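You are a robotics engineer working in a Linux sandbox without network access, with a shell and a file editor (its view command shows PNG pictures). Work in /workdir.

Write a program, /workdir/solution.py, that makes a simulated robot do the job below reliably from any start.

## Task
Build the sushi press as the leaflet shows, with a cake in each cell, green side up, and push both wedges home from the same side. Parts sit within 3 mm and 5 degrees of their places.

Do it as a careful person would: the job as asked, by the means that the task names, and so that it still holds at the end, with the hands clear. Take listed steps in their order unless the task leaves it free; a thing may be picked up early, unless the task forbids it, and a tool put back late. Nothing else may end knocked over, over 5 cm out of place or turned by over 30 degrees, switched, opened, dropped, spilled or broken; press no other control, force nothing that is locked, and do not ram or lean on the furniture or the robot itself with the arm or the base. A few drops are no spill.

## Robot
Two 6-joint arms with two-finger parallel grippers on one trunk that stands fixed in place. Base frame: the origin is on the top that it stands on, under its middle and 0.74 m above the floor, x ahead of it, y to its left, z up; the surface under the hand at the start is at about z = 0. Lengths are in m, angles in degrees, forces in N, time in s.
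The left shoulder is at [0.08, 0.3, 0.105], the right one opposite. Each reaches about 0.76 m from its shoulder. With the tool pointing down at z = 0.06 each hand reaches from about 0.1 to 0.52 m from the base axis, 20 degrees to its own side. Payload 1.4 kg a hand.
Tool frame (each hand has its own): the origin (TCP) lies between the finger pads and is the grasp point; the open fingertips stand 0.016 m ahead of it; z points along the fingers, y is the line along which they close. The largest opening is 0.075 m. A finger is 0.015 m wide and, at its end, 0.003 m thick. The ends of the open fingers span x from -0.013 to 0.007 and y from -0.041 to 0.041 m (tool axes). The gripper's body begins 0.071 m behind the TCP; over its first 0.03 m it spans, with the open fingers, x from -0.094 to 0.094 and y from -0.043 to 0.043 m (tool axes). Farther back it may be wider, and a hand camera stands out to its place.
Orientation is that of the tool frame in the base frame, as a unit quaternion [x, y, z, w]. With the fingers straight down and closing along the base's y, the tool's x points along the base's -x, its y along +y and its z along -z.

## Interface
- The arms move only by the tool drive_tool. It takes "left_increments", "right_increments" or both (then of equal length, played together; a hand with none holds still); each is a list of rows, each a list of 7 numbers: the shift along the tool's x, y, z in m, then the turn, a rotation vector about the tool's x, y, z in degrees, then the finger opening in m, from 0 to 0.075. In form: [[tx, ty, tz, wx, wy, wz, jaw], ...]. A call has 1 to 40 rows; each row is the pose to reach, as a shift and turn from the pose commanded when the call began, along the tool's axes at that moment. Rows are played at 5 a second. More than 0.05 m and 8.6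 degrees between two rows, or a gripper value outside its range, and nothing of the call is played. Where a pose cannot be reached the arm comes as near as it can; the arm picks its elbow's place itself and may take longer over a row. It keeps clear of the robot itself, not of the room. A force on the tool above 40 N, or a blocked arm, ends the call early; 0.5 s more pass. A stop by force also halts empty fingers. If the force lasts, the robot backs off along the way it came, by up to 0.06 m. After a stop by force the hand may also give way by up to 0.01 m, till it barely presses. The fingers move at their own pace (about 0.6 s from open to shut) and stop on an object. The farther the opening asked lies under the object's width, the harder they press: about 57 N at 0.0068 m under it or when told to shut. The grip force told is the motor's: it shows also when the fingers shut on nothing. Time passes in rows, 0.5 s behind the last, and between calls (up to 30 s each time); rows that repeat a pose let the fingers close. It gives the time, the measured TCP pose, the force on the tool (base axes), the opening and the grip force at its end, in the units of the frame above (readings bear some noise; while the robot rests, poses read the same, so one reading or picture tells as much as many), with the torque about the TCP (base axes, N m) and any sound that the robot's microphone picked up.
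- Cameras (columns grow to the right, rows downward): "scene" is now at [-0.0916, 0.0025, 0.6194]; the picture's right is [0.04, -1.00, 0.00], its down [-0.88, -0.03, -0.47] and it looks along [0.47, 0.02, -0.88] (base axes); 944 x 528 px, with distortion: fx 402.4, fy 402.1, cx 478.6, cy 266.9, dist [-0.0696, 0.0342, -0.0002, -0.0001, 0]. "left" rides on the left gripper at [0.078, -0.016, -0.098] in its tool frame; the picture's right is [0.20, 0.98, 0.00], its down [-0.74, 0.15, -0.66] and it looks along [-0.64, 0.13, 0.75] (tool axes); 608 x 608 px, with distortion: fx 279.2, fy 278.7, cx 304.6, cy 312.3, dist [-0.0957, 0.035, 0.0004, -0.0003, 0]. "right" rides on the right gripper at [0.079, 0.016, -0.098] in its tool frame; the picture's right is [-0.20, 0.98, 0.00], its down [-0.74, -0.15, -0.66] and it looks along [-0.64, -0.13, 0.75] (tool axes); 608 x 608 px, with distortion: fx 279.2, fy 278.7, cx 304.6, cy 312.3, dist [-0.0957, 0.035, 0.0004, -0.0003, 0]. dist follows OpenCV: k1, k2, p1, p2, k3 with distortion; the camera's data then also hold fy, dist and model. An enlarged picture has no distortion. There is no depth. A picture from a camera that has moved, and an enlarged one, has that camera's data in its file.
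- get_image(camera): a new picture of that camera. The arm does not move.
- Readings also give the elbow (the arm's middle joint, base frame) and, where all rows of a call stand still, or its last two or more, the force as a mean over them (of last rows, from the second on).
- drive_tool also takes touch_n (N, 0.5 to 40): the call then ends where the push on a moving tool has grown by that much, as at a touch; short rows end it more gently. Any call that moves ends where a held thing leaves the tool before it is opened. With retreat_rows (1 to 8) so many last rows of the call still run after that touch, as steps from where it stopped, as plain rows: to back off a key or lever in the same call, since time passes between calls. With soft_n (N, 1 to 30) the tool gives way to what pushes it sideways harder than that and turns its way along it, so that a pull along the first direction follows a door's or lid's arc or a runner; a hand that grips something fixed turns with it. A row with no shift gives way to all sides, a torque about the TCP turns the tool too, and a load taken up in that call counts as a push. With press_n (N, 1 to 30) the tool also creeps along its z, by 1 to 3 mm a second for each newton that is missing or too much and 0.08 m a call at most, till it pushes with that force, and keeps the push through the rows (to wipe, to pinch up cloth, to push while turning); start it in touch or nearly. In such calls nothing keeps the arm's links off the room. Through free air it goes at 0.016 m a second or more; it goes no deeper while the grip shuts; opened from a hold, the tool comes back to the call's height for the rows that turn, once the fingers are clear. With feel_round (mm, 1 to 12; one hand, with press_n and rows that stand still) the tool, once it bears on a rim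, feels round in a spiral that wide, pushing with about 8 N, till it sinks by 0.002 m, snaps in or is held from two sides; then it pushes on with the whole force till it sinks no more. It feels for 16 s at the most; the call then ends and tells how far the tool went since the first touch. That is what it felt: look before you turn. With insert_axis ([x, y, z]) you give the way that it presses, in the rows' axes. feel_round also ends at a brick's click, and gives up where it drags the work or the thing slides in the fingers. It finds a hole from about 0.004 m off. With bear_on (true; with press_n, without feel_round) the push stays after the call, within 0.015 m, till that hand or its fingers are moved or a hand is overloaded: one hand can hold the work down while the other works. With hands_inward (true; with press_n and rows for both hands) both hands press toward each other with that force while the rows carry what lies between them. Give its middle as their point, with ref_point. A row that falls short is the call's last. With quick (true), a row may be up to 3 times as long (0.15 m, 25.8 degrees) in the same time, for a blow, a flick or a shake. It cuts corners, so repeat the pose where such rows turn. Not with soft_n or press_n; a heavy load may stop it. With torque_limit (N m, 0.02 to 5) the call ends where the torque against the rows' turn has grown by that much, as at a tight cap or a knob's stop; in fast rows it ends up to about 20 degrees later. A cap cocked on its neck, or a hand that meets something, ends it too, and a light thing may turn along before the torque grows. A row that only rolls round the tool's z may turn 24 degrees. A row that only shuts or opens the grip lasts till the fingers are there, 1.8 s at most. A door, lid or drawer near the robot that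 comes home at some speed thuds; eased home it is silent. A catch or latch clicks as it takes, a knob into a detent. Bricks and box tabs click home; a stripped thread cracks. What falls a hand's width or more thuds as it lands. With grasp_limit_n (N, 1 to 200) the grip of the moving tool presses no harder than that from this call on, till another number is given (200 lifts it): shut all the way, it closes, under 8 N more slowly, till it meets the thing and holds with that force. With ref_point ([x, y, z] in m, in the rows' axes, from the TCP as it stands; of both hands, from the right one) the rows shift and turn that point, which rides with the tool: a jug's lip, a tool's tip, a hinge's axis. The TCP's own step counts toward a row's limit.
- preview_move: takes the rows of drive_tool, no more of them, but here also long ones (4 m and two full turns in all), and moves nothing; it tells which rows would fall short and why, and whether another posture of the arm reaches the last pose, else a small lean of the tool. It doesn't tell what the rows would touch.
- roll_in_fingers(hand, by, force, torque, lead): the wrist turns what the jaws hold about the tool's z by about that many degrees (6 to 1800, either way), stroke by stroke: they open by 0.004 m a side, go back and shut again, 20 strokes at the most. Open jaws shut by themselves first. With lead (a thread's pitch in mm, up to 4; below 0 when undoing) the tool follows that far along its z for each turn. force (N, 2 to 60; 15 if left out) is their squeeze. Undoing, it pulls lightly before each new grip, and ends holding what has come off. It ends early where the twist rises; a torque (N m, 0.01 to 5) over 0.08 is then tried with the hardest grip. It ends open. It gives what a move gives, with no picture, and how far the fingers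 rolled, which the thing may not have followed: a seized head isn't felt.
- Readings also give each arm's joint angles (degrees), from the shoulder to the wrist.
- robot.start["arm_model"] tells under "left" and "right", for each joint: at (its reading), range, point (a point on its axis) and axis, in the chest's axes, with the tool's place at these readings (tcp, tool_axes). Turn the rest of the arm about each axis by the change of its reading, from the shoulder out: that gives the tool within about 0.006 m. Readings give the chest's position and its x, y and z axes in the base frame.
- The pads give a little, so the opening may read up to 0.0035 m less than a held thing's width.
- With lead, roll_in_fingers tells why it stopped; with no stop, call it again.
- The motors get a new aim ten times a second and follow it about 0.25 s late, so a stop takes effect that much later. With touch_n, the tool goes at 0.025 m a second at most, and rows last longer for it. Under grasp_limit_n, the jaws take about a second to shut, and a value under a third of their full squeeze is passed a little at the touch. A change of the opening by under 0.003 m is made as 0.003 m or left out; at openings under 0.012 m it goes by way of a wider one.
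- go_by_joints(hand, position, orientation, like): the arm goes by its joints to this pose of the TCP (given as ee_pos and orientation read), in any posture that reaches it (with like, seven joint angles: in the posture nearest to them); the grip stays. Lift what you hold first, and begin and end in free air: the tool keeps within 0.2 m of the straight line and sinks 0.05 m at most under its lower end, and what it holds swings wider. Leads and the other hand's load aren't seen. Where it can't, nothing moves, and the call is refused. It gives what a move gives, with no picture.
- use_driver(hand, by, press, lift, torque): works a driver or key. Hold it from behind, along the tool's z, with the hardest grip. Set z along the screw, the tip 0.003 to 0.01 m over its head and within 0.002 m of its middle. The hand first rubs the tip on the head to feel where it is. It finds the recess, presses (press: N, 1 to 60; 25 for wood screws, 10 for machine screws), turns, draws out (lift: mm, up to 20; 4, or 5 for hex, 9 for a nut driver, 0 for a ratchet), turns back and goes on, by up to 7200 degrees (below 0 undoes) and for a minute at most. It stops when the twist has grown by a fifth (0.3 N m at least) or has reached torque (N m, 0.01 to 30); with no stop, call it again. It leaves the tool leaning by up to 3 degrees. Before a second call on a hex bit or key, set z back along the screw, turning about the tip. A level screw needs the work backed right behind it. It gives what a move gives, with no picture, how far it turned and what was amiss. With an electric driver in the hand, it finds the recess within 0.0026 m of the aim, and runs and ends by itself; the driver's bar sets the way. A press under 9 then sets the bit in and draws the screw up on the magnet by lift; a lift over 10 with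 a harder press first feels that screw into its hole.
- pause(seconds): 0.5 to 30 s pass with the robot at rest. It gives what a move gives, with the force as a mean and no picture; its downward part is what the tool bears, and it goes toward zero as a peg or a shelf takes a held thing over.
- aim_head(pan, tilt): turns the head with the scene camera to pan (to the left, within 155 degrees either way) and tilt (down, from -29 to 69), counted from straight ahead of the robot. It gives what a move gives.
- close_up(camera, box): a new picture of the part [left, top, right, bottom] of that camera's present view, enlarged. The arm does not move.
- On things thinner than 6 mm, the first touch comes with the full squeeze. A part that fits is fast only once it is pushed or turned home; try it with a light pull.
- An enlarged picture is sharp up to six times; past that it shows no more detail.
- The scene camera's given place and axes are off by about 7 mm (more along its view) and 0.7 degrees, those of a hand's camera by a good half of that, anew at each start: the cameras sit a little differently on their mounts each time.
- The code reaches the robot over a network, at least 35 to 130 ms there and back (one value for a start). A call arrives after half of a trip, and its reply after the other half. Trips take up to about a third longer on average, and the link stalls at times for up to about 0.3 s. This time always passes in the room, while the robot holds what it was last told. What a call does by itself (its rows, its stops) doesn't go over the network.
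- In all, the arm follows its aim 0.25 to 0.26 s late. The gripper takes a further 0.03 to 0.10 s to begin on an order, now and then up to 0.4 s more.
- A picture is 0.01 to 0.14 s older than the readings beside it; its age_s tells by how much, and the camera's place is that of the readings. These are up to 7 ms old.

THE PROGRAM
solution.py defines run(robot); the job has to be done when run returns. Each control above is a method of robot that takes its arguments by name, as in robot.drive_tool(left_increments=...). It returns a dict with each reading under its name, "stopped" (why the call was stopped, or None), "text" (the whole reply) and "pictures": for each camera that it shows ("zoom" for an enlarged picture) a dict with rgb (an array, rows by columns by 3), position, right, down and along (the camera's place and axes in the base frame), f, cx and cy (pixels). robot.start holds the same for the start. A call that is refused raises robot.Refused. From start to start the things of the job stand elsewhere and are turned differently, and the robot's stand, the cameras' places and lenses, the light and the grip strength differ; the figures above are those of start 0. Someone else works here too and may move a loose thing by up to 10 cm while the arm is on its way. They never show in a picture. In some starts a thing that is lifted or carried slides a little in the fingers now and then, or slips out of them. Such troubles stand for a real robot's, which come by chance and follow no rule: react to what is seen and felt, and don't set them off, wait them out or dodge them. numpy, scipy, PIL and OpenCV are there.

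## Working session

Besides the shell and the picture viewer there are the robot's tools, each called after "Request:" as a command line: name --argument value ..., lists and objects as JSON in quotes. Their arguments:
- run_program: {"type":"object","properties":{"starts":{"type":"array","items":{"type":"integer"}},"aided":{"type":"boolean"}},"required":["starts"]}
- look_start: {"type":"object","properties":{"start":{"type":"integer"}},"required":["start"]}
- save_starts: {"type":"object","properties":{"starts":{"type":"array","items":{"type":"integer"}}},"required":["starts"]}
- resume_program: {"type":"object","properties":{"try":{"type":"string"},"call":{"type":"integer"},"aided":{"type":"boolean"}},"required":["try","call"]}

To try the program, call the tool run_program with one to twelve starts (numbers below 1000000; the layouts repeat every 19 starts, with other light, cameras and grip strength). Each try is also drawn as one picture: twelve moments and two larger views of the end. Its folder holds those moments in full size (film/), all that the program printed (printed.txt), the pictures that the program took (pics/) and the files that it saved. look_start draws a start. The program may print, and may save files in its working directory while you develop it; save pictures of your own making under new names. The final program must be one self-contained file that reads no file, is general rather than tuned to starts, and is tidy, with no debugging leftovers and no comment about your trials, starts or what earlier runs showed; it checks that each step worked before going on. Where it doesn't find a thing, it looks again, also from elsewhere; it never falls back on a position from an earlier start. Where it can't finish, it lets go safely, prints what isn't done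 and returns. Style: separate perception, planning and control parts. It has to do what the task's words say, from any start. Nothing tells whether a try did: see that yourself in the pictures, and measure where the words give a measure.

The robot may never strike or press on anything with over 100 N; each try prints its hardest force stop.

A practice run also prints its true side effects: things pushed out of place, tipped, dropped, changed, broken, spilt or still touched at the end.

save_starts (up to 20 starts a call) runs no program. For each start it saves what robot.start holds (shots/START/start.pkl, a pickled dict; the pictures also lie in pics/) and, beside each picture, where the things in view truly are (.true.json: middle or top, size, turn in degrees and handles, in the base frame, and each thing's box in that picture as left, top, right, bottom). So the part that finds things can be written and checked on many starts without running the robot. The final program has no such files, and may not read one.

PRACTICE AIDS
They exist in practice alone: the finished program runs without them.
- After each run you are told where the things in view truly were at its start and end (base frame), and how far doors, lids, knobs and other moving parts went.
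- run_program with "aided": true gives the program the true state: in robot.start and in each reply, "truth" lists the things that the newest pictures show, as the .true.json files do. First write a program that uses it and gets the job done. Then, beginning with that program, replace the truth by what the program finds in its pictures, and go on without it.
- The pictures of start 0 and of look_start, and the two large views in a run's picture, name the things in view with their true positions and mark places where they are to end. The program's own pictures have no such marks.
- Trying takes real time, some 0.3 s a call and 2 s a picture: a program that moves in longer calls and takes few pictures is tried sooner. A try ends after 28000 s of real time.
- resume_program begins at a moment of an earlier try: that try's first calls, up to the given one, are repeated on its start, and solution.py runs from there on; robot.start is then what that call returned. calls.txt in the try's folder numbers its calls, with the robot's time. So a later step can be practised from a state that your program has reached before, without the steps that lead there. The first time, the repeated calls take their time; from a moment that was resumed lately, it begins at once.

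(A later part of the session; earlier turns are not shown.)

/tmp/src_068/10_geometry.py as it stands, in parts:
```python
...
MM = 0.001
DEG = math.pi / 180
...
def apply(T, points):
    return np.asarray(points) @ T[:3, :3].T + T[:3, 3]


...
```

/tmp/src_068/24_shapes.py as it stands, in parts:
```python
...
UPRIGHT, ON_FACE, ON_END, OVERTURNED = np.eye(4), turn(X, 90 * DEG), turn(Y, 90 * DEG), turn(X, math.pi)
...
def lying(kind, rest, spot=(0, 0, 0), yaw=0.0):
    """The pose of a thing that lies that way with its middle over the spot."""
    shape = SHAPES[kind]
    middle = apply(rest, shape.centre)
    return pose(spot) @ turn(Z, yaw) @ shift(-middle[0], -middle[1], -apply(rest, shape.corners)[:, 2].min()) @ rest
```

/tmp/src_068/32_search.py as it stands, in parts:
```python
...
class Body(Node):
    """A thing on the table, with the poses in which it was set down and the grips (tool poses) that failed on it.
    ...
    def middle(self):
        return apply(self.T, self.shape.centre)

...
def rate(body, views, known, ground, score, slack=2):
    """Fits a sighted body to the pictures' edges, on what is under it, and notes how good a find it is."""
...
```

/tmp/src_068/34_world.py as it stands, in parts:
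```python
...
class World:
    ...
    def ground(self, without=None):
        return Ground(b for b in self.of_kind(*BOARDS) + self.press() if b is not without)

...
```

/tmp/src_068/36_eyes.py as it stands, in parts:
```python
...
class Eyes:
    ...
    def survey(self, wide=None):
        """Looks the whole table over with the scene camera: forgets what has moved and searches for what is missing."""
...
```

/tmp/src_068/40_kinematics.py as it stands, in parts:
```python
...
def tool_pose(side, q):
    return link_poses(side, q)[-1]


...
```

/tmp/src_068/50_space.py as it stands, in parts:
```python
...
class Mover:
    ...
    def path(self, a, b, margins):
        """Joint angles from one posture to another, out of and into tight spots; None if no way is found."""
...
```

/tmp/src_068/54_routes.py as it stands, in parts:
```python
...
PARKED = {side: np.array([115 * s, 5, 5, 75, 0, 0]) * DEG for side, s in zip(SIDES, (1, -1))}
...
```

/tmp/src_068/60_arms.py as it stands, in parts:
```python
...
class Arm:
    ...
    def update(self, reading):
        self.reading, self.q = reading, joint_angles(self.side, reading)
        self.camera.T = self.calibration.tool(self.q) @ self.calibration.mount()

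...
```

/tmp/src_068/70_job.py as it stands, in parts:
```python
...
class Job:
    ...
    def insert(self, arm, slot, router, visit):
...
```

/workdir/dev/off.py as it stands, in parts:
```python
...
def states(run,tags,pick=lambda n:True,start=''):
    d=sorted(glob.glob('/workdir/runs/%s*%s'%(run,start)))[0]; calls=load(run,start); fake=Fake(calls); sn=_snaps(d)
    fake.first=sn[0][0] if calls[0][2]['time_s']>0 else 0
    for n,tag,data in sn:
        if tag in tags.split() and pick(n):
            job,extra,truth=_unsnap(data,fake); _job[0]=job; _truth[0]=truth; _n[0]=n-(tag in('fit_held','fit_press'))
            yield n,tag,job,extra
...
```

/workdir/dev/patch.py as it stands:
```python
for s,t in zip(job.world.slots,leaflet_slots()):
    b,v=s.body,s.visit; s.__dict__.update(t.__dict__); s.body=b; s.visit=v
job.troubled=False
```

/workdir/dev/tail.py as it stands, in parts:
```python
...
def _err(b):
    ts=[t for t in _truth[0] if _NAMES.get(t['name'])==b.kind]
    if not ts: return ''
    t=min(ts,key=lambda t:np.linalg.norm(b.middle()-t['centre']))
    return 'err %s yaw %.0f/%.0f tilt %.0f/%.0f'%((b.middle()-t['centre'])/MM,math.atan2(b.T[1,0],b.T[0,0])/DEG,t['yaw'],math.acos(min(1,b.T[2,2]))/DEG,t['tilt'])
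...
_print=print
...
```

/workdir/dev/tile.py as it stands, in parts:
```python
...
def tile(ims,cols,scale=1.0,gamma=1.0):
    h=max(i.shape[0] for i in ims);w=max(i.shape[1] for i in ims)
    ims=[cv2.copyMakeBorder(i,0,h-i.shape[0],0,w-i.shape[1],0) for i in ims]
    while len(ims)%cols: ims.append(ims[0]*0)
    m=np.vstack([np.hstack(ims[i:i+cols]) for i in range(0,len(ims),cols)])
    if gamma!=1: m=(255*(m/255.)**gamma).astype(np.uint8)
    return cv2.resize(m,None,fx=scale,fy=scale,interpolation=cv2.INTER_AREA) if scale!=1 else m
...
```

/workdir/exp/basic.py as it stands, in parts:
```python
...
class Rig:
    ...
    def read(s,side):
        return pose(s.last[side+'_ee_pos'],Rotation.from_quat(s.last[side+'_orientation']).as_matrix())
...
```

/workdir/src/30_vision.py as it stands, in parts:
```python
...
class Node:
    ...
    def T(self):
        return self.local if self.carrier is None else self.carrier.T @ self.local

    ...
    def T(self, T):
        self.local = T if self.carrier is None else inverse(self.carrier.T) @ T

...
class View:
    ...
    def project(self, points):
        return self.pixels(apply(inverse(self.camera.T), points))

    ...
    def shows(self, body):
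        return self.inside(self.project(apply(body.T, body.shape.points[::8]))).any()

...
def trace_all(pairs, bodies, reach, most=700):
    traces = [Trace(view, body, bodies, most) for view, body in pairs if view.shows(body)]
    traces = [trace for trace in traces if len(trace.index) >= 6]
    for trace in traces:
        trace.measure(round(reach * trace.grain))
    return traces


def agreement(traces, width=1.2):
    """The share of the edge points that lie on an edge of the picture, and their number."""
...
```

```bash
cd /workdir; cat >> /tmp/t.py <<'E'
_print([t for t in _truth[0] if 'cake' in str(t.get('name',''))][:8])
E
python /tmp/t.py 2>&1 | tail -1 | cut -c1-2500; cat dev/tail.py | head -120
```

```text
[{'name': 'knotweed sushi cake', 'centre': [0.379, 0.001, 0.043], 'size': [0.045, 0.05, 0.03], 'yaw': -92.0, 'tilt': 0, 'foot_top_z': [0.028, 0.058]}, {'name': 'knotweed sushi cake', 'centre': [0.231, -0.471, 0.015], 'size': [0.045, 0.05, 0.03], 'yaw': -109.0, 'tilt': 0, 'foot_top_z': [0.0, 0.03]}, {'name': 'knotweed sushi cake', 'centre': [0.385, 0.058, 0.043], 'size': [0.045, 0.05, 0.03], 'yaw': -92.0, 'tilt': 0, 'foot_top_z': [0.028, 0.058]}]

# ---------------- dev harness ----------------
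import pickle,time,traceback,sys,os
np.set_printoptions(precision=1,suppress=True,linewidth=200)
_log=open('dev.txt','w'); _t0=time.time(); _n=[0]; _job=[None]; _truth=[[]]; _pic=[0]
_NAMES={'sushi press base':'base','long mould wall':'long wall','thick end wall':'end wall','thin divider':'divider','knotweed sushi cake':'cake','pressing lid':'lid','cross bar':'bar','wedge':'wedge','sushi mould board':'mould board','sushi cake board':'cake board'}
def L(*a):
    print('%4.0f %4.0f #%d'%(time.time()-_t0,_job[0].rig.readings.get('time_s',0) if _job[0] else 0,_n[0]),*a,file=_log,flush=True)
def _tw(T): return to_twist(T)/np.r_[[MM]*3,[DEG]*3]
_still={}
def _watch(truth):
    for t in truth:
        if t['name'] in _NAMES and 'board' not in t['name'] and 'base' not in t['name']: continue
        if 'bowl' in t['name']: continue
        c=np.array(t.get('centre',t.get('top',[0,0,0])),float); s=_still.setdefault(t['name'],[c,c])
        if np.linalg.norm(c-s[1])>3*MM: L('!! TRUE MOVE',t['name'],(c-s[1])/MM); s[1]=c
class _Robot:
    def __init__(s,r):
        s.r=r; s.start=r.start; s.Refused=r.Refused; s.f=None if os.environ.get('REPLAY') else open('calls.pkl','wb'); s.save('start',{},r.start); _truth[0]=r.start.get('truth',[])
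    def save(s,name,kw,rep):
        if s.f is None: return
        rep=dict(rep); rep['pictures']={k:dict(p,rgb=cv2.imencode('.png',np.ascontiguousarray(p['rgb']),[cv2.IMWRITE_PNG_COMPRESSION,1])[1]) for k,p in (rep.get('pictures') or {}).items()}
        pickle.dump((name,kw,rep),s.f); s.f.flush()
    def __getattr__(s,name):
        def f(**kw):
            rep=getattr(s.r,name)(**kw); _n[0]+=1; s.save(name,kw,rep)
            if rep.get('truth'): _truth[0]=rep['truth']; _watch(rep['truth'])
            if name=='drive_tool':
                side='left' if 'left_increments' in kw else 'right'
                snd=[l for l in rep.get('text','').split('\n') if 'sound' in l.lower() or 'heard' in l.lower()]
                if rep['stopped'] or snd or 'touch_n' in kw or 'short' in rep.get('text',''): L('      drive',side,len(kw[side+'_increments']),np.array(kw[side+'_increments'][-1][:3])/MM,{k:v for k,v in kw.items() if 'incr' not in k},'F',np.array(rep[side+'_contact_force']),'w %.1f'%(rep[side+'_gripper_width']/MM),(rep['stopped'] or '')[:70],snd or '','SHORT' if 'short' in rep.get('text','') else '')
            return rep
        return f
def _err(b):
    ts=[t for t in _truth[0] if _NAMES.get(t['name'])==b.kind]
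    if not ts: return ''
    t=min(ts,key=lambda t:np.linalg.norm(b.middle()-t['centre']))
    return 'err %s yaw %.0f/%.0f tilt %.0f/%.0f'%((b.middle()-t['centre'])/MM,math.atan2(b.T[1,0],b.T[0,0])/DEG,t['yaw'],math.acos(min(1,b.T[2,2]))/DEG,t['tilt'])
def _true_off(slot,w):
    ts=[t for t in _truth[0] if _NAMES.get(t['name'])==slot.kind]; bs=[t for t in _truth[0] if t['name']=='sushi press base']
    if not ts or not bs: return ''
    c=np.array(bs[0]['centre'])*(1,1,0); B=max((pose(c)@turn(Z,bs[0]['yaw']*DEG+k) for k in (0,math.pi)),key=lambda T:T[0,1])
    o=min((apply(inverse(B),t['centre'])-apply(slot.local,SHAPES[slot.kind].centre) for t in ts),key=np.linalg.norm)
    return 'TRUE %s'%(o/MM)
def _draw(views,bodies,tag):
    for view in views:
        im=np.ascontiguousarray((255*(view.rgb[...,::-1]/255)**.75).astype(np.uint8))
        for b in bodies:
            if not view.shows(b): continue
            t=Trace(view,b,_job[0].world.bodies,most=500)
            for u in view.project(apply(b.T,t.points)): cv2.circle(im,tuple(np.round(u*16).astype(int)),12,(255,0,0) if b.carrier is not view.camera else (0,0,255),-1,cv2.LINE_AA,4)
        cv2.putText(im,'%d %s'%(_n[0],tag),(4,16),0,.55,(0,255,255),2)
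        os.makedirs('ov',exist_ok=True); _pic[0]+=1; cv2.imwrite('ov/%03d_%03d_%s.jpg'%(_n[0],_pic[0],tag),im)
def _wrap(cls,name,after=None,before=None):
    f=getattr(cls,name)
    def g(s,*a,**k):
        c=before(s,*a,**k) if before else None
        r=f(s,*a,**k)
        if after: after(s,r,c,*a,**k)
        return r
    setattr(cls,name,g)
_last=[None]; _views=[]
_locate=locate
def locate(*a,**k):
    r=_locate(*a,**k); _last[0]='%.2f/%d'%r[:2]; return r
_wrap(Eyes,'hand_view',lambda s,r,c,*a,**k:_views.append(r) or _views.__delitem__(slice(0,-5)))
_wrap(Eyes,'scene_view',lambda s,r,c,*a,**k:_views.append(r) or _views.__delitem__(slice(0,-5)))
def _a(s,r,c,arm,views,without=None):
    L('    press',arm.side,r,_last[0],'cam moved',_tw(inverse(c)@arm.camera.T),'mount',arm.calibration.state[12:15]/MM,'sd',np.sqrt(np.diag(arm.calibration.covariance)[12:15])/MM)
    if without is None: _draw(views,s.world.bodies,'press')
_wrap(Eyes,'fit_press',_a,lambda s,arm,*a,**k:arm.camera.T)
def _a(s,r,c,arm,view,**k):
    P=inverse(arm.tool()@PAD); L('    held',r,_last[0],'moved',_tw(P@arm.held.T@inverse(P@c)),'w %.1f'%(arm.width()/MM),_err(arm.held))
    _draw([view],[arm.held],'held')
_wrap(Eyes,'fit_bar_ends',lambda s,r,c,b:(L('    ends',_last[0],(b.middle()-c)/MM,_err(b),'base',_err(s.world.base)),_draw(_views[-1:],[b],'ends')),lambda s,b:b.middle())
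_wrap(Eyes,'fit_held',_a,lambda s,arm,view,**k:arm.held.T)
def _a(s,r,c,arm,body):
    L('    loose',body.kind,r,_last[0],'moved',_tw(inverse(c[0])@body.T),'cam',_tw(inverse(c[1])@arm.camera.T),_err(body)); _draw(_views[-1:],s.world.bodies,'loose')
_wrap(Eyes,'fit_loose',_a,lambda s,arm,body:(body.T,arm.camera.T))
def _a(s,r,c,arm,slot,fall):
    o,a=slot.offset(s.world.base,slot.body); L('    seated',r,_last[0],o/MM,_true_off(slot,s.world),'%.1f deg'%(a/DEG),_err(slot.body)); _draw(_views[-1:],s.world.bodies,'seated')
_wrap(Eyes,'fit_seated',_a)
_wrap(Eyes,'fit_pushed_press',lambda s,r,c,arm,view:(L('    pushed',r,_last[0],'wedge by',(arm.held.middle()-c)/MM),_draw([view],s.world.bodies,'pushed')),lambda s,arm,view:arm.held.middle())
_wrap(Eyes,'check_press',lambda s,r,c,*a:L('    check moved' if r else '    check',r,_last[0],_tw(inverse(c)@s.world.base.T)),lambda s,*a:s.world.base.T)
def _a(s,r,c,*a):
    L('  survey: missing',s.world.missing(COUNTS),'cam',_tw(inverse(s.scene_prior.mean)@s.scene.T))
    for b in s.world.bodies: L('      %-11s q%.2f'%(b.kind,b.quality),b.middle()/MM,'tilt %.0f'%(math.acos(min(1,b.T[2,2]))/DEG),_err(b))
    _draw(_views[-5:],s.world.bodies,'survey')
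_wrap(Eyes,'survey',_a)
_wrap(Eyes,'search_missing',lambda s,r,c,arm:(L('    sweep missing',s.world.missing(RESTS)),_draw([r],s.world.bodies,'sweep')))
_wrap(Eyes,'find_again',lambda s,r,c,arm,b:(L('    find again',b in s.world.bodies,b.middle()/MM,_err(b)),_draw(_views[-1:],s.world.bodies,'again')))
def _v(v): return v and '%s w%.0f tilt %.0f %s jaw %.0f g%.1f c%.1f drop %s at %s'%(v.side,v.grip.width/MM,math.acos(min(1,-v.T[2,2]))/DEG,'cam-low' if v.T[2,0]<-.1 else 'cam-high' if v.T[2,0]>.1 else '',v.jaw/MM,getattr(v.grip,'cost',0),v.cost,v.drop,v.T[:3,3]/MM)
_choose=choose_part
def choose_part(w,c,slot):
    r=_choose(w,c,slot); L('PICK',slot.name,r and _v(r[1]),r and (r[1].grip.askew/DEG if r[1].grip.askew.any() else '')); return r
_wrap(Router,'next_visit',lambda s,r,c,*a:L('PUT',_v(r),*(('HANDOVER to',_v(r.taker)) if r and r.taker else ())))
_wrap(Eyes,'fit_offered',lambda s,r,c,t,g:(L('    offered',_last[0],'hand by',(t.tool()[:3,3]-c)/MM,_err(g.held)),_draw(_views[-1:],[g.held],'offered')),lambda s,t,g:t.tool()[:3,3])
_wrap(Arm,'feel_to',lambda s,r,c,T,f:L('    feel_to left %.1f'%(r/MM),(s.tool()[:3,3]-T[:3,3])/MM,'%.1f deg'%(distance(s.tool(),T)[1]/DEG)))
_wrap(Arm,'set_jaw',lambda s,r,c,jaw,**k:k and L('    shut',k,'w %.1f'%(s.width()/MM),'N',s.rig.readings[s.side+'_gripper_force']))
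_wrap(Job,'__init__',lambda s,r,c,*a:_job.__setitem__(0,s))
import io
class _P(pickle.Pickler):
    def persistent_id(s,o):
        if isinstance(o,Shape): return next((k for k,v in SHAPES.items() if v is o),'cake')
        if isinstance(o,_Robot): return '@robot'
        if isinstance(o,type) and globals().get(o.__name__) is o: return '@'+o.__name__
        if isinstance(o,np.ndarray) and o.dtype==np.uint8 and o.ndim==3: return ('rgb',o.shape)
def _unsnap(data,robot):
    class U(pickle.Unpickler):
        def persistent_load(s,k):
            return np.broadcast_to(np.uint8(0),k[1]) if isinstance(k,tuple) else robot if k=='@robot' else globals()[k[1:]] if k[0]=='@' else SHAPES[k]
    return U(io.BytesIO(data)).load()
def _snap(tag,*extra):
    b=io.BytesIO(); _P(b).dump((_job[0],extra,_truth[0]))
    with open('snaps.pkl','ab') as f: pickle.dump((_n[0],tag,b.getvalue()),f)
def _snaps(d):
    f=open(d+'/snaps.pkl','rb'); out=[]
    while True:
        try: out.append(pickle.load(f))
        except EOFError: return out
```

View /workdir/dev/a.png

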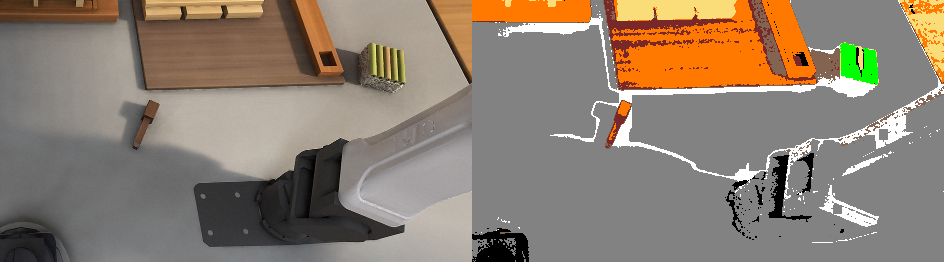

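```bash
cd /workdir; cat > /tmp/t2.py <<'E'
exec(open('/workdir/dev/off.py').read())
np.set_printoptions(precision=2)
for n,tag,job,extra in states('069','fit_seated',lambda n:425<n<446,'137'):
    last=job
job=last; _job[0]=job
for side,arm in job.arms.items(): arm.update(tool_pose(side,PARKED[side]))
_n[0]=445; _log=open('/dev/null','w'); job.eyes.survey(); views=_views[-5:]; w=job.world
for b in w.bodies: _print(b.kind,b.middle()/MM,_err(b))
res=[]
for yaw in (-109,-19):
  for dx in (-8,0,8):
    for dy in (-8,0,8):
      b=Body('cake',lying('cake',UPRIGHT,np.array([.224+dx*MM,-.457+dy*MM,0]),yaw*DEG))
      rate(b,views,w.bodies,w.ground(),.5); res.append((b.agreement,yaw,dx,dy,b))
res.sort(key=lambda r:-r[0])
for r in res[:5]: _print(r[:4],r[4].middle()/MM,math.atan2(r[4].T[1,0],r[4].T[0,0])/DEG)
b=res[0][4]; ims=[]
for v in views:
    if not v.shows(b): continue
    t=trace_all([(v,b)],w.bodies+[b],4); _print(agreement(t))
    c=v.project(b.middle()).astype(int); K=5
    im=cv2.resize(cv2.getRectSubPix(v.rgb[...,::-1].copy(),(140,140),tuple(map(float,c))),None,fx=K,fy=K,interpolation=cv2.INTER_CUBIC)
    for u in v.project(apply(b.T,t[0].points)): cv2.circle(im,tuple(((u-c+70)*K).astype(int)),1,(255,0,0),-1)
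    ims.append(im)
cv2.imwrite('/workdir/dev/a.png',np.hstack(ims))
E
python /tmp/t2.py 2>&1 | tail -30
```

```text
base [369.76  17.23  70.2 ] err [-12.24  17.23   0.2 ] yaw -91/-92 tilt 0/0
mould board [358.47 312.09   4.  ] 
leaflet [604.58  30.22 134.08] 
long wall [336.77  18.1   44.  ] err [-12.23  16.1    0.  ] yaw 89/-92 tilt 0/0
long wall [402.75  16.37  44.  ] err [-12.25  16.37   0.  ] yaw 89/-92 tilt 0/0
bar [ 361.75 -385.61    7.17] err [-3.25 14.39 -7.83] yaw 1/0 tilt 0/0
cake [369.76  17.23  42.83] err [-9.24 16.23 -0.17] yaw 89/-92 tilt 0/0
lid [ 338.49 -239.5    19.28] err [-4.51 14.5  -7.72] yaw 90/-90 tilt 1/0
cake [371.22  73.22  42.83] err [-13.78  15.22  -0.17] yaw -91/-92 tilt 0/0
end wall [367.52 -68.74  47.  ] err [-11.48  16.26   0.  ] yaw -1/178 tilt 0/0
end wall [372.   103.21  47.  ] err [-13.    16.21   0.  ] yaw 179/-2 tilt 0/0
divider [370.49  45.22  47.  ] err [-12.51  16.22   0.  ] yaw -1/-2 tilt 0/0
divider [369.03 -10.76  47.  ] err [-11.97  16.24   0.  ] yaw -1/-2 tilt 0/0
wedge [ 154.8  -137.86    9.95] err [-10.2   15.14  -0.05] yaw 62/61 tilt 0/0
wedge [ 494.36 -244.3     9.96] err [-3.64 17.7  -8.04] yaw 65/64 tilt 1/0
cake board [ 353.89 -273.83    6.  ] 
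(0.46411908407816527, -109, 8, 8) [ 224.55 -453.56   14.75] -108.42651770816802
(0.4586243372859688, -109, 0, 0) [ 224.34 -453.63   14.66] -108.39728786805382
(0.4562557691714328, -109, 0, 8) [ 224.16 -453.37   14.94] -108.39914395245005
(0.44428865074941887, -109, 8, -8) [ 225.43 -454.27   14.17] -108.40417564509859
(0.42820322360483315, -109, 8, 0) [ 225.33 -454.07   14.45] -108.30100361826351
(0.4792545423626555, 299)
(0.45829506651966645, 299)
```

View /workdir/dev/a.png

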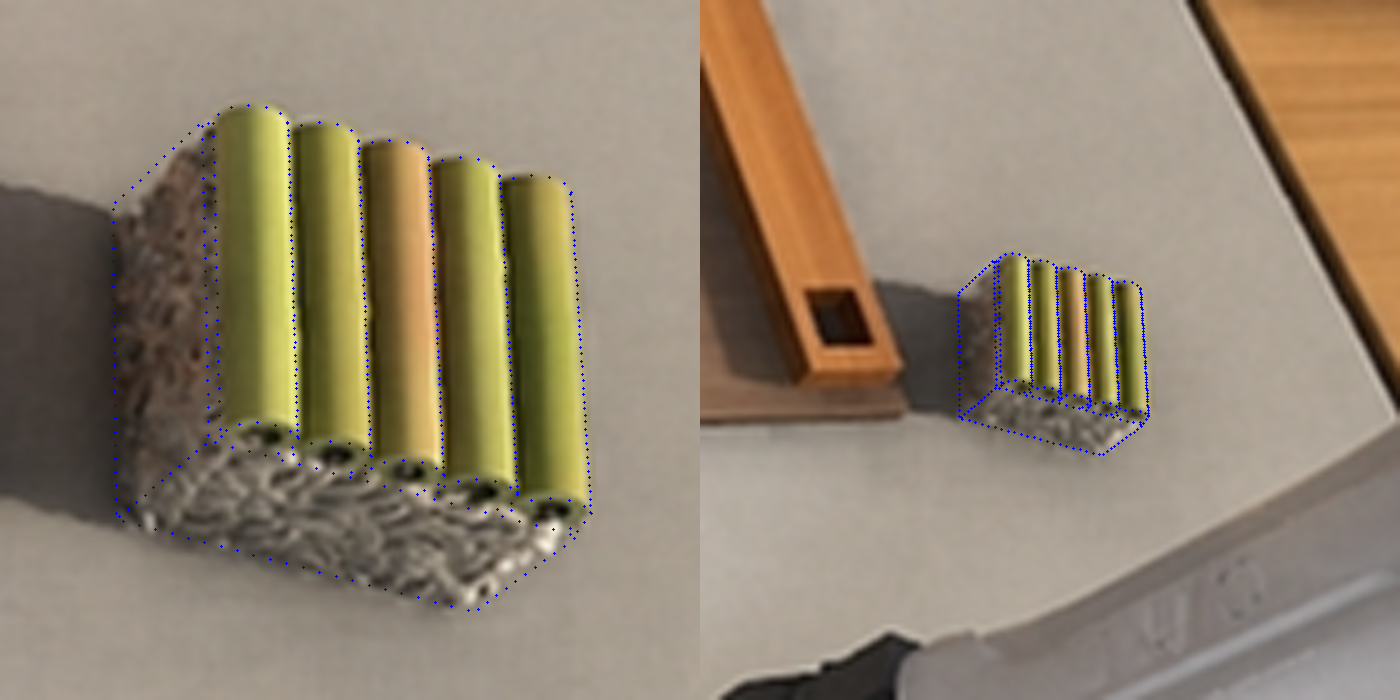

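```bash
cd /workdir; sed -n 1,150p src/70_job.py; cat runs/069_start137/printed.txt | tail -8; grep -n "survey\|sweep" runs/069_start137/dev.txt | head -30; head -22 runs/069_start137/dev.txt
```

```text
# ======================================================================================
# Control: the job
# ======================================================================================
FOLDED = np.array([0, 0, 0, 70, 0, 0]) * DEG
GROPING = (0, 0, 2.5, -2.5, 5, -5)
MOVES_PER_SLOT, PUSHES = 30, 4


class Job:
    """Builds the press slot by slot, and looks after each step whether it worked."""

    def __init__(self, robot):
        self.rig, self.world = Rig(robot), World()
        self.arms = {side: Arm(self.rig, side) for side in SIDES}
        self.calibrations = {side: arm.calibration for side, arm in self.arms.items()}
        self.eyes, self.troubled = Eyes(self.rig, self.arms, self.world), False

    @contextlib.contextmanager
    def step(self, name):
        """A step that may go wrong, for whatever reason; the table is then looked over before the next one."""
        try:
            yield
        except Exception as trouble:
            print(f'{name}: {trouble}.')
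            self.troubled = True

    # ---------------------------------------------------------------- getting about
    def mover(self, arm):
        others = [node for other in self.arms.values() if other is not arm for node in other.nodes()]
        return arm.mover(Space(self.world.obstacles(without=arm.held) + others))

    def travel(self, arm, q):
        margins = (10 * MM, 5 * MM) if arm.calibrated else (24 * MM, 14 * MM)
        path = self.mover(arm).path(arm.q, q, margins)
        if path is None:
            raise Trouble(f'no free way for the {arm.side} arm')
        arm.follow(path)

    def park(self, arm):
        if travel(arm.q, PARKED[arm.side]) > 30 * MM:
            self.travel(arm, PARKED[arm.side])

    def use(self, side):
        """Gets the other arm out of the way and this one ready."""
        arm = self.arms[side]
        for other in self.arms.values():
            if other is not arm:
                self.park(other)
        if not arm.calibrated:
            self.calibrate(arm)
        return arm

    def calibrate(self, arm):
        """Looks at the press from postures that tell most about where the arm truly is."""
        base, good = self.world.base, 0
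        arm.set_jaw(WIDEST)
        postures = self.mover(arm).viewpoints(base.T[:3, 3] + 0.04 * Z, (0.2, 0.32), [], 60)
        for _ in range(min(10, len(postures))):
            gains = [np.linalg.slogdet(arm.calibration.expected_camera(q)[1])[1] - 2 * travel(arm.q, q)
                     for q in postures]
            self.travel(arm, postures.pop(int(np.argmax(gains))))
            if self.eyes.check_press():
                arm.calibration.doubt(1.0 * bool(good))
                raise Trouble('the press has been moved')
            view = self.eyes.hand_view(arm, base.corners() if good > 1 else None, 10 * MM)
            good += self.eyes.fit_press(arm, [view])
            if good == 5:
                arm.calibrated = True
                return
        arm.calibration.doubt(1.0 * bool(good))
        raise Trouble(f'the {arm.side} camera does not make out the press')

    # ---------------------------------------------------------------- finding things
    def prepare(self):
        """Takes the arms out of the scene camera's way and finds the things on the table."""
        for arm in self.arms.values():
            arm.follow([arm.q, FOLDED, PARKED[arm.side]])
        pan = self.rig.readings['head pan, tilt'][0]
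        for change in (0, 15, -15, 35, -35):
            self.eyes.aim_head(pan + change)
            wide = self.eyes.find_base()
            if wide:
                with self.step('Looking for the parts'):
                    self.sweep(self.eyes.survey(wide))
                return
        raise Trouble('the base of the press is not to be seen')

    def sweep(self, wide, needed=None):
        """Searches with the hands' cameras where the scene camera could not see; for a needed kind, everywhere."""
        xs, ys = (np.arange(*span, 0.02) for span in self.world.zone())
        spots = np.array(list(itertools.product(xs, ys, [0.02])))
        weights = np.where(wide.inside(wide.project(spots), 10) & wide.unhidden(spots, self.world.bodies), 1.0, 8.0)
        weights[(spots[:, 0] < 0.04) | ~in_sight(spots.mean(0) + 100 * Z, spots, self.world.obstacles()[1:], 0.0)] = 0.0
        if self.world.lost_at is not None:
            weights *= 1 + 30 * (np.linalg.norm((spots - self.world.lost_at)[:, :2], axis=1) < 0.06)
        for _ in range(14):
            urgent = needed and self.lacks(needed)
            if not self.world.missing(RESTS) or self.holder() or not (urgent or (weights > 1).sum() > 12):
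                return
            promise = ndimage.gaussian_filter(weights.reshape(len(xs), len(ys)), 3).ravel()
            target = spots[(promise * (weights > 0)).argmax()]
            weights[np.linalg.norm(spots - target, axis=1) < 0.05] = 0.0
            arm = self.use('left' if target[1] > 0 else 'right')
            if self.turn_camera_to(arm, target):
                view = self.eyes.search_missing(arm)
                near = np.linalg.norm(spots - arm.camera.T[:3, 3], axis=1) < 0.42
                weights[near & view.inside(view.project(spots), 50) & view.unhidden(spots, self.world.bodies)] = 0.0

    def lacks(self, kind):
        """Whether no part of that kind is known to lie about, or one of them has been lost."""
        lost = self.world.lost_at is not None and self.world.missing([kind])
        return bool(lost) or not any(body.kind == kind for body in self.world.loose())

    def turn_camera_to(self, arm, target, without=None):
        """Takes the hand to a new place from which its camera sees a point; False if there is none."""
        self.back_off(arm)
        arm.set_jaw(WIDEST)
        postures = self.mover(arm).viewpoints(target, (0.17, 0.3), self.world.obstacles(without)[1:], 12)
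        postures = [q for q in postures if travel(arm.q, q) > 60 * MM]
        if postures:
            self.travel(arm, min(postures, key=lambda q: travel(arm.q, q)))
        return bool(postures)

    # ---------------------------------------------------------------- taking a part
    def pick(self, slot):
        choice = choose_part(self.world, self.calibrations, slot)
        if choice is None:
            for body in self.world.loose():
                if body.kind == slot.kind:
                    self.look_again(body)
            raise Trouble(f'no {slot.kind} can be taken')
        router, visit = choice
        arm, body = self.use(visit.side), router.body
        self.hover(arm, visit.T, visit)
        if not self.eyes.fit_loose(arm, body):
            self.seek(arm, body, visit.grip)
            return
        if body.kind != slot.kind:
            return
        if body.kind != 'long wall' and slot is self.world.next_slot() and slot.has_taken(self.world.base, body):
            self.world.seat(slot, body)
            slot.visit = visit
            return
        planned, visit = visit, router.take(arm.side, visit.grip, body.T)
        if visit is None or np.greater(distance(visit.T, planned.T), (9 * MM, 12 * DEG)).any():
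            return
        self.grasp(arm, body, visit)

The right cake: a cake is not to be found.
The right cake: a cake is not to be found.
The right cake: a cake is not to be found.
The right cake: a cake is not to be found.
The right cake: a cake is not to be found.
The right cake: a cake is not to be found.
Not in place: right cake, lid, bar, left wedge, right wedge.
JUDGE FAIL right cake unseen; lid [255. -30. -50.] t0; bar [400.  -3. -88.] t0; left wedge [ 282. -207. -110.] t0; right wedge [ 136.  129. -102.] t0 wedges -207.3 129.3 
1: 252   16 #10   survey: missing {'cake board': 1, 'cake': 1} cam [-0.  -0.7  0.   0.   0.4 -0.2]
27: 328  106 #35     sweep missing {'cake': 1}
38: 391  178 #62     sweep missing {'cake': 1}
39: 398  193 #67     sweep missing {'cake': 1}
40: 409  200 #71     sweep missing {'cake': 1}
41: 415  212 #77     sweep missing {'cake': 1}
42: 419  216 #80     sweep missing {'cake': 1}
43: 422  220 #83     sweep missing {'cake': 1}
44: 432  237 #90     sweep missing {'cake': 1}
45: 444  259 #99     sweep missing {'cake': 1}
46: 456  281 #106     sweep missing {'cake': 1}
47: 461  291 #110     sweep missing {'cake': 1}
48: 468  300 #114     sweep missing {'cake': 1}
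330:1415  915 #450   survey: missing {'cake': 1} cam [-0.  -0.7  0.   0.   0.4 -0.2]
347:1425  926 #453     sweep missing {'cake': 1}
348:1430  936 #457     sweep missing {'cake': 1}
349:1439  948 #463     sweep missing {'cake': 1}
350:1445  958 #467     sweep missing {'cake': 1}
351:1454  974 #472     sweep missing {'cake': 1}
352:1459  981 #477     sweep missing {'cake': 1}
353:1476 1008 #489     sweep missing {'cake': 1}
354:1489 1028 #497     sweep missing {'cake': 1}
355:1495 1033 #500     sweep missing {'cake': 1}
356:1504 1048 #505     sweep missing {'cake': 1}
357:1519 1070 #514     sweep missing {'cake': 1}
360:1534 1082 #522   survey: missing {'cake': 1} cam [-0.  -0.7  0.   0.   0.4 -0.2]
377:1541 1092 #525     sweep missing {'cake': 1}
378:1545 1102 #529     sweep missing {'cake': 1}
379:1549 1110 #534     sweep missing {'cake': 1}
380:1555 1122 #539     sweep missing {'cake': 1}
 252   16 #10   survey: missing {'cake board': 1, 'cake': 1} cam [-0.  -0.7  0.   0.   0.4 -0.2]
 252   16 #10       base        q0.68 [369.8  17.2  70.2] tilt 0 err [-12.2  17.2   0.2] yaw -91/-92 tilt 0/0
 252   16 #10       mould board q0.74 [358.5 312.1   4. ] tilt 0 
 252   16 #10       leaflet     q0.00 [604.6  30.2 134.1] tilt 0 
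 252   16 #10       long wall   q0.76 [258.8 316.3  30.5] tilt 0 err [-15.2  16.3   0.5] yaw 88/-93 tilt 0/0
 252   16 #10       long wall   q0.75 [316.6 313.7  30.2] tilt 0 err [-15.4  16.7   0.2] yaw 88/-93 tilt 0/0
 252   16 #10       bar         q0.71 [ 361.7 -385.6    7.2] tilt 0 err [-3.3 14.4 -7.8] yaw 1/0 tilt 0/0
 252   16 #10       cake        q0.68 [238.6  11.7  14.7] tilt 0 err [-11.4  15.7  -0.3] yaw 108/-73 tilt 0/0
 252   16 #10       lid         q0.67 [ 338.5 -239.5   19.3] tilt 1 err [-4.5 14.5 -7.7] yaw 90/-90 tilt 1/0
 252   16 #10       cake        q0.67 [ 491.  -159.7   14.8] tilt 0 err [-4.  17.3 -8.2] yaw 126/125 tilt 0/0
 252   16 #10       end wall    q0.83 [426.1 509.7  19. ] tilt 0 err [-16.9  19.7  -0. ] yaw 146/-34 tilt 0/0
 252   16 #10       end wall    q0.81 [459.6 204.   25.6] tilt 1 err [-13.4  18.   -1.4] yaw 23/-157 tilt 1/0
 252   16 #10       divider     q0.74 [415.5 279.6  26.2] tilt 0 err [-14.5  18.6  -0.8] yaw -3/-3 tilt 0/0
 252   16 #10       divider     q0.71 [418.  339.6  26.5] tilt 0 err [-15.   18.6  -0.5] yaw -3/-3 tilt 0/0
 252   16 #10       wedge       q0.67 [ 154.8 -137.9   10. ] tilt 0 err [-10.2  15.1  -0. ] yaw 62/61 tilt 0/0
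 252   16 #10       wedge       q0.53 [ 494.4 -244.3   10. ] tilt 1 err [-3.6 17.7 -8. ] yaw 65/64 tilt 1/0
 271   59 #14     check False 0.73/616 [0. 0. 0. 0. 0. 0.]
 274   59 #15     press left True 0.77/766 cam moved [10.4  4.7 12.1 -1.2  1.8 -1.6] mount [ 1.9 -0.2  0.8] sd [2.8 2.9 2.9]
 286   72 #19     check False 0.75/709 [0. 0. 0. 0. 0. 0.]
 290   72 #20     press left True 0.68/931 cam moved [-4.8  3.2 -6.4 -0.3  0.6  0.5] mount [-0.6 -0.4 -0.9] sd [1.5 1.8 2.4]
 298   78 #22     check False 0.00/0 [0. 0. 0. 0. 0. 0.]
 301   78 #23     press left True 0.73/796 cam moved [-5.1  0.8 -0.1  0.7  0.8 -0.3] mount [-1.4 -2.   1.6] sd [1.3 1.4 1.7]
```

```bash
cd /workdir; cat src/34_world.py; ls shots | wc -l; ls dev; ls runs | awk -F_ '{print $1}' | uniq -c | tail -15
```

```text
# ======================================================================================
# Perception: what is known of the table
# ======================================================================================
# How far a part in its place may show from it: along, across and above (mm), and turned (degrees).
PLAY = {'long wall': ((2, 2, 1.3), 4), 'end wall': ((2, 2, 2), 4), 'divider': ((2, 2, 2), 4), 'cake': ((7, 7, 9), 9),
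        'lid': ((2.5, 2.5, 3), 4), 'bar': ((3, 3, 3), 4), 'wedge': ((1.5, 0.8, 1.5), 3.8)}
# The wedges go 1.75 mm deeper than the leaflet draws them, so that their heavy heads cannot tip them off the bar.
WEDGE_Y = -6 + 1.75


class Slot:
    """A part's place in the base's frame, as the leaflet shows it.

    Counted in mm from there along `way`, the part is well outside at `clear` and meets its neighbours at `entry`.
    Where the fingers have no room, it may be let go short of its place by one of `drops`.
    """

    def __init__(self, name, kind, position, across, clear, entry, drops=(0,), way=Z):
        self.name, self.kind, self.way, self.body, self.visit, self.moves = name, kind, way, None, None, 0
        self.local = pose(np.array(position) * MM) @ turn(Z, 90 * DEG * across)
        self.clear, self.entry, self.drops = clear * MM, entry * MM, np.array(drops) * MM

    def poses(self, base, out=0.0):
        """The equivalent poses of the part, that far out of its place."""
        return [base.T @ moved(self.local, out * self.way) @ flip for flip in symmetries(self.kind)]

    def pose_for(self, base, body):
        return min(self.poses(base), key=lambda T: distance(T, body.T)[1])

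    def offset(self, base, body):
        """How the body lies against its place: the shift of its middle in the base's frame, and its turn."""
        T = self.pose_for(base, body)
        return (body.middle() - apply(T, body.shape.centre)) @ base.T[:3, :3], distance(T, body.T)[1]

    def top(self, base):
        """The middle of the part's uppermost face, were it in its place."""
        shape = SHAPES[self.kind]
        return apply(self.poses(base)[0], shape.corners[shape.corners[:, 2] > shape.high[2] - 1 * MM].mean(0))

    def is_near(self, base, point, reach):
        return np.linalg.norm(apply(self.poses(base)[0], SHAPES[self.kind].centre) - point) < reach

    def holds(self, base, body, plays=PLAY):
        """Whether the body shows in its place, within the play that the press leaves it."""
        offset, angle = self.offset(base, body)
        offset[2] = max(offset[2], offset[2] / 2)
        shifts, degrees = plays[self.kind]
        return body.kind == self.kind and (np.abs(offset) < np.multiply(shifts, MM)).all() and angle < degrees * DEG

    def has_taken(self, base, body):
        """The same, but a wedge need only be in its post."""
        return self.holds(base, body, {**PLAY, 'wedge': ((4, 30, 8), 25)})


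def leaflet_slots():
    sides = (('left', -1), ('right', 1))
    return ([Slot(f'{name} long wall', 'long wall', (0, s * GROOVE_Y, SLAB_TOP), False, 18, 6)
             for name, s in (('far', 1), ('near', -1))]
            + [Slot(f'{name} {kind}', kind, (s * x, 0, FLOOR_TOP), True, 46, 19.4, (0, 4, 8, 12))
               for kind, x in (('end wall', END_WALL_X), ('divider', DIVIDER_X)) for name, s in sides]
            + [Slot(f'{name} cake', 'cake', (s * CELL_PITCH, 0, FLOOR_TOP), False, 46, 38, (25, 28, 31))
               for name, s in (('middle', 0),) + sides]
            + [Slot('lid', 'lid', (0, 0, 58), False, 17, 8), Slot('bar', 'bar', (0, 0, 96), False, 54, 46)]
            + [Slot(f'{name} wedge', 'wedge', (s * POST_X, WEDGE_Y, 109.8), False, 46, 34, (3.5,), unit((0, -1, 0.06)))
               for name, s in sides])


FLOOR = Shape([block(both(2000), both(2000), (-500, 0))])
# Round the press's own part of the table nothing is looked at: the arms keep off the wall and high above the sides.
WORK_ZONE = np.array([(-0.40, 0.34), (-0.62, 0.62)])
SURROUNDINGS = Shape([block((370, 900), both(1500), (0, 900))]
                     + [block(xs, (s * 625, s * 1500), (0, top)) for s in (-1, 1)
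                        for xs, top in (((-900, 400), 110), ((20, 400), 300))])


class World:
    """The things found so far. Parts in the press ride on its base, and a held part rides on the hand's camera."""

    def __init__(self):
        self.bodies, self.refuted, self.slots, self.home, self.lost_at = [], [], leaflet_slots(), None, None

    def of_kind(self, *kinds):
        return [body for body in self.bodies if body.kind in kinds]

    @property
    def base(self):
        return self.of_kind('base')[0]

    def press(self):
        return [self.base] + [slot.body for slot in self.slots if slot.body]

    def loose(self):
        return [body for body in self.bodies if body.kind in RESTS and body.carrier is None]

    def missing(self, kinds):
        return {kind: lack for kind in kinds if (lack := COUNTS[kind] - len(self.of_kind(kind))) > 0}

    def forget(self, body):
        self.bodies.remove(body)
        self.refuted.append(body)
        self.lost_at = body.middle()

    def sort_cross_walls(self):
        """Names the loose cross walls by their thickness, so that there are not too many of either kind."""
        walls = sorted((body for body in self.loose() if body.kind in CROSS_WALLS), key=lambda body: -body.thickness)
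        thick, thin = (COUNTS[kind] - sum(body not in walls for body in self.of_kind(kind)) for kind in CROSS_WALLS)
        ends = np.clip(sum(body.thickness > 0 for body in walls), len(walls) - thin, thick)
        for rank, body in enumerate(walls):
            body.kind = CROSS_WALLS[int(rank >= ends)]
            body.shape = SHAPES[body.kind]

    def on_press(self, body):
        """Whether a loose part lies on the press or in it."""
        points = apply(inverse(self.base.T) @ body.T, body.shape.face_points)
        return ((np.abs(points[:, :2]) < self.base.shape.high[:2]).all(1) & (points[:, 2] > SLAB_TOP * MM)).mean() > 0.3

    def zone(self):
        return WORK_ZONE + self.home[:2, None]

    def ground(self, without=None):
        return Ground(b for b in self.of_kind(*BOARDS) + self.press() if b is not without)

    def unfinished(self):
        return [slot for slot in self.slots if not (slot.body and slot.holds(self.base, slot.body))]

    def next_slot(self, kind=None):
        """The first empty slot, or the first for that kind of part."""
        return next((slot for slot in self.slots if not slot.body and kind in (None, slot.kind)), None)

    def seat(self, slot, body):
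        body.ride_on(self.base)
        body.T, slot.body = slot.pose_for(self.base, body), body

    def unseat(self, slot):
        slot.body.ride_on(None)
        slot.body = None

    def obstacles(self, without=None):
        nodes = [Node(np.eye(4), FLOOR), Node(np.eye(4), ROBOT_STAND)]
        if self.home is not None:
            nodes.append(Node(pose(self.home), SURROUNDINGS))
        for board in self.of_kind('mould board'):
            nodes.append(Node(max((board.T @ turn(Z, k * 90 * DEG) for k in range(4)), key=lambda T: T[0, 0]), RACKS))
        return nodes + [Node(body.T, LEAFLET_STAND) if body.kind == 'leaflet' else body
                        for body in self.bodies if body is not without]
20
__pycache__
a.png
b.png
bf.py
bf2.py
c1.py
c2.py
c3.py
cake.py
cakes.py
cal6.pkl
calls.py
cc.py
cc2.py
cc3.py
ce.py
ce2.py
cg.py
cg2.py
cg3.py
col.pkl
cs.py
d1.py
dups.py
ed.py
exp.py
f1.py
f2.py
f3.py
f4.py
f5.py
f6.py
f7.py
fake.py
feat.pkl
fin.py
fl.sh
fr.py
g1.py
gv.py
hw.py
k1.py
lf.py
lg.sh
lib.py
m0.png
m1.png
m1.py
m2.png
off.py
op.py
p1.py
p2.py
patch.py
patch0.py
pics.py
pmodels.py
press_views.pkl
q.py
q2.py
q3.py
r1.py
r2.py
r3.py
replay.py
resume.txt
rs.py
rw.py
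s1.py
s2.py
s3.py
sc.py
show.sh
sr.py
ss.py
st.py
sv.py
sv1.py
sv2.py
sv3.py
sv4.py
sv5.py
t1.py
t101.py
t2.py
t3.py
t4.py
t5.py
t6.py
t7.py
t71.py
tail.py
tcake.py
theld.py
tile.py
tl.py
tplan.py
tvis.py
vlib.py
w1.py
w2.py
w3.py
wedge.py
wrap.py
wt.py
      1 054
     10 055
     10 056
     10 057
     10 058
      2 059
      1 060
     12 061
      1 062
      1 063
      8 064
     10 065
      1 067
     10 068
     12 069
```

```bash
cd /workdir; ls runs/069_start137/ov | grep sweep | head -24 | tr '\n' ' '; python - <<'E'
import cv2,glob,sys
sys.path.insert(0,'/workdir')
from dev.tile import tile
fs=[f for f in sorted(glob.glob('runs/069_start137/ov/*sweep*'),key=lambda f:int(f.split('/')[-1].split('_')[0]))][:24]
cv2.imwrite('dev/a.png',tile([cv2.imread(f) for f in fs],6,.5))
E
cat dev/pics.py dev/fin.py; cat dev/tile.py
```

```text
035_011_sweep.jpg 062_017_sweep.jpg 067_018_sweep.jpg 071_019_sweep.jpg 077_020_sweep.jpg 080_021_sweep.jpg 083_022_sweep.jpg 090_023_sweep.jpg 099_024_sweep.jpg 1006_250_sweep.jpg 1009_251_sweep.jpg 106_025_sweep.jpg 110_026_sweep.jpg 114_027_sweep.jpg 453_126_sweep.jpg 457_127_sweep.jpg 463_128_sweep.jpg 467_129_sweep.jpg 472_130_sweep.jpg 477_131_sweep.jpg 489_132_sweep.jpg 497_133_sweep.jpg 500_134_sweep.jpg 505_135_sweep.jpg # load(run) -> {call: (kw, rep)} with pictures decoded lazily
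import glob,pickle,cv2
def load(run,start=''):
    f=open(sorted(glob.glob('/workdir/runs/%s*%s'%(run,start)))[0]+'/calls.pkl','rb'); out=[]
    while True:
        try: out.append(pickle.load(f))
        except EOFError: return out
def pic(call,name='zoom'):
    p=dict(call[2]['pictures'][name]); p['rgb']=cv2.imdecode(p['rgb'],-1); return p
# replay the first survey of a final-build run from its pics
exec(open('/workdir/dev/off.py').read())
import json
def fpic(d,n):
    p=json.load(open('%s/pics/%03d_zoom.json'%(d,n))); p['rgb']=cv2.imread('%s/pics/%03d_zoom.png'%(d,n))[...,::-1].copy(); return p
def first_survey(d,start,first=8):
    class R:
        Refused=KeyError
        def __init__(s): s.start=pickle.load(open('/workdir/shots/%d/start.pkl'%start,'rb')); s.n=first-1
        def close_up(s,**kw): s.n+=1; return {'pictures':{'zoom':fpic(d,s.n)}}
    job=_Job(R())
    for side,arm in job.arms.items(): arm.update(tool_pose(side,PARKED[side]))
    _truth[0]=json.load(open('/workdir/shots/%d/pics/000_scene.true.json'%start))
    if isinstance(_truth[0],dict): _truth[0]=next(v for v in _truth[0].values() if isinstance(v,list))
    return job
import sys,cv2,numpy as np
def tile(ims,cols,scale=1.0,gamma=1.0):
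    h=max(i.shape[0] for i in ims);w=max(i.shape[1] for i in ims)
    ims=[cv2.copyMakeBorder(i,0,h-i.shape[0],0,w-i.shape[1],0) for i in ims]
    while len(ims)%cols: ims.append(ims[0]*0)
    m=np.vstack([np.hstack(ims[i:i+cols]) for i in range(0,len(ims),cols)])
    if gamma!=1: m=(255*(m/255.)**gamma).astype(np.uint8)
    return cv2.resize(m,None,fx=scale,fy=scale,interpolation=cv2.INTER_AREA) if scale!=1 else m
if __name__=='__main__':
    cols,scale,gamma=int(sys.argv[1]),float(sys.argv[2]),float(sys.argv[3])
    cv2.imwrite('/workdir/dev/a.png',tile([cv2.imread(f) for f in sys.argv[4:]],cols,scale,gamma))
```

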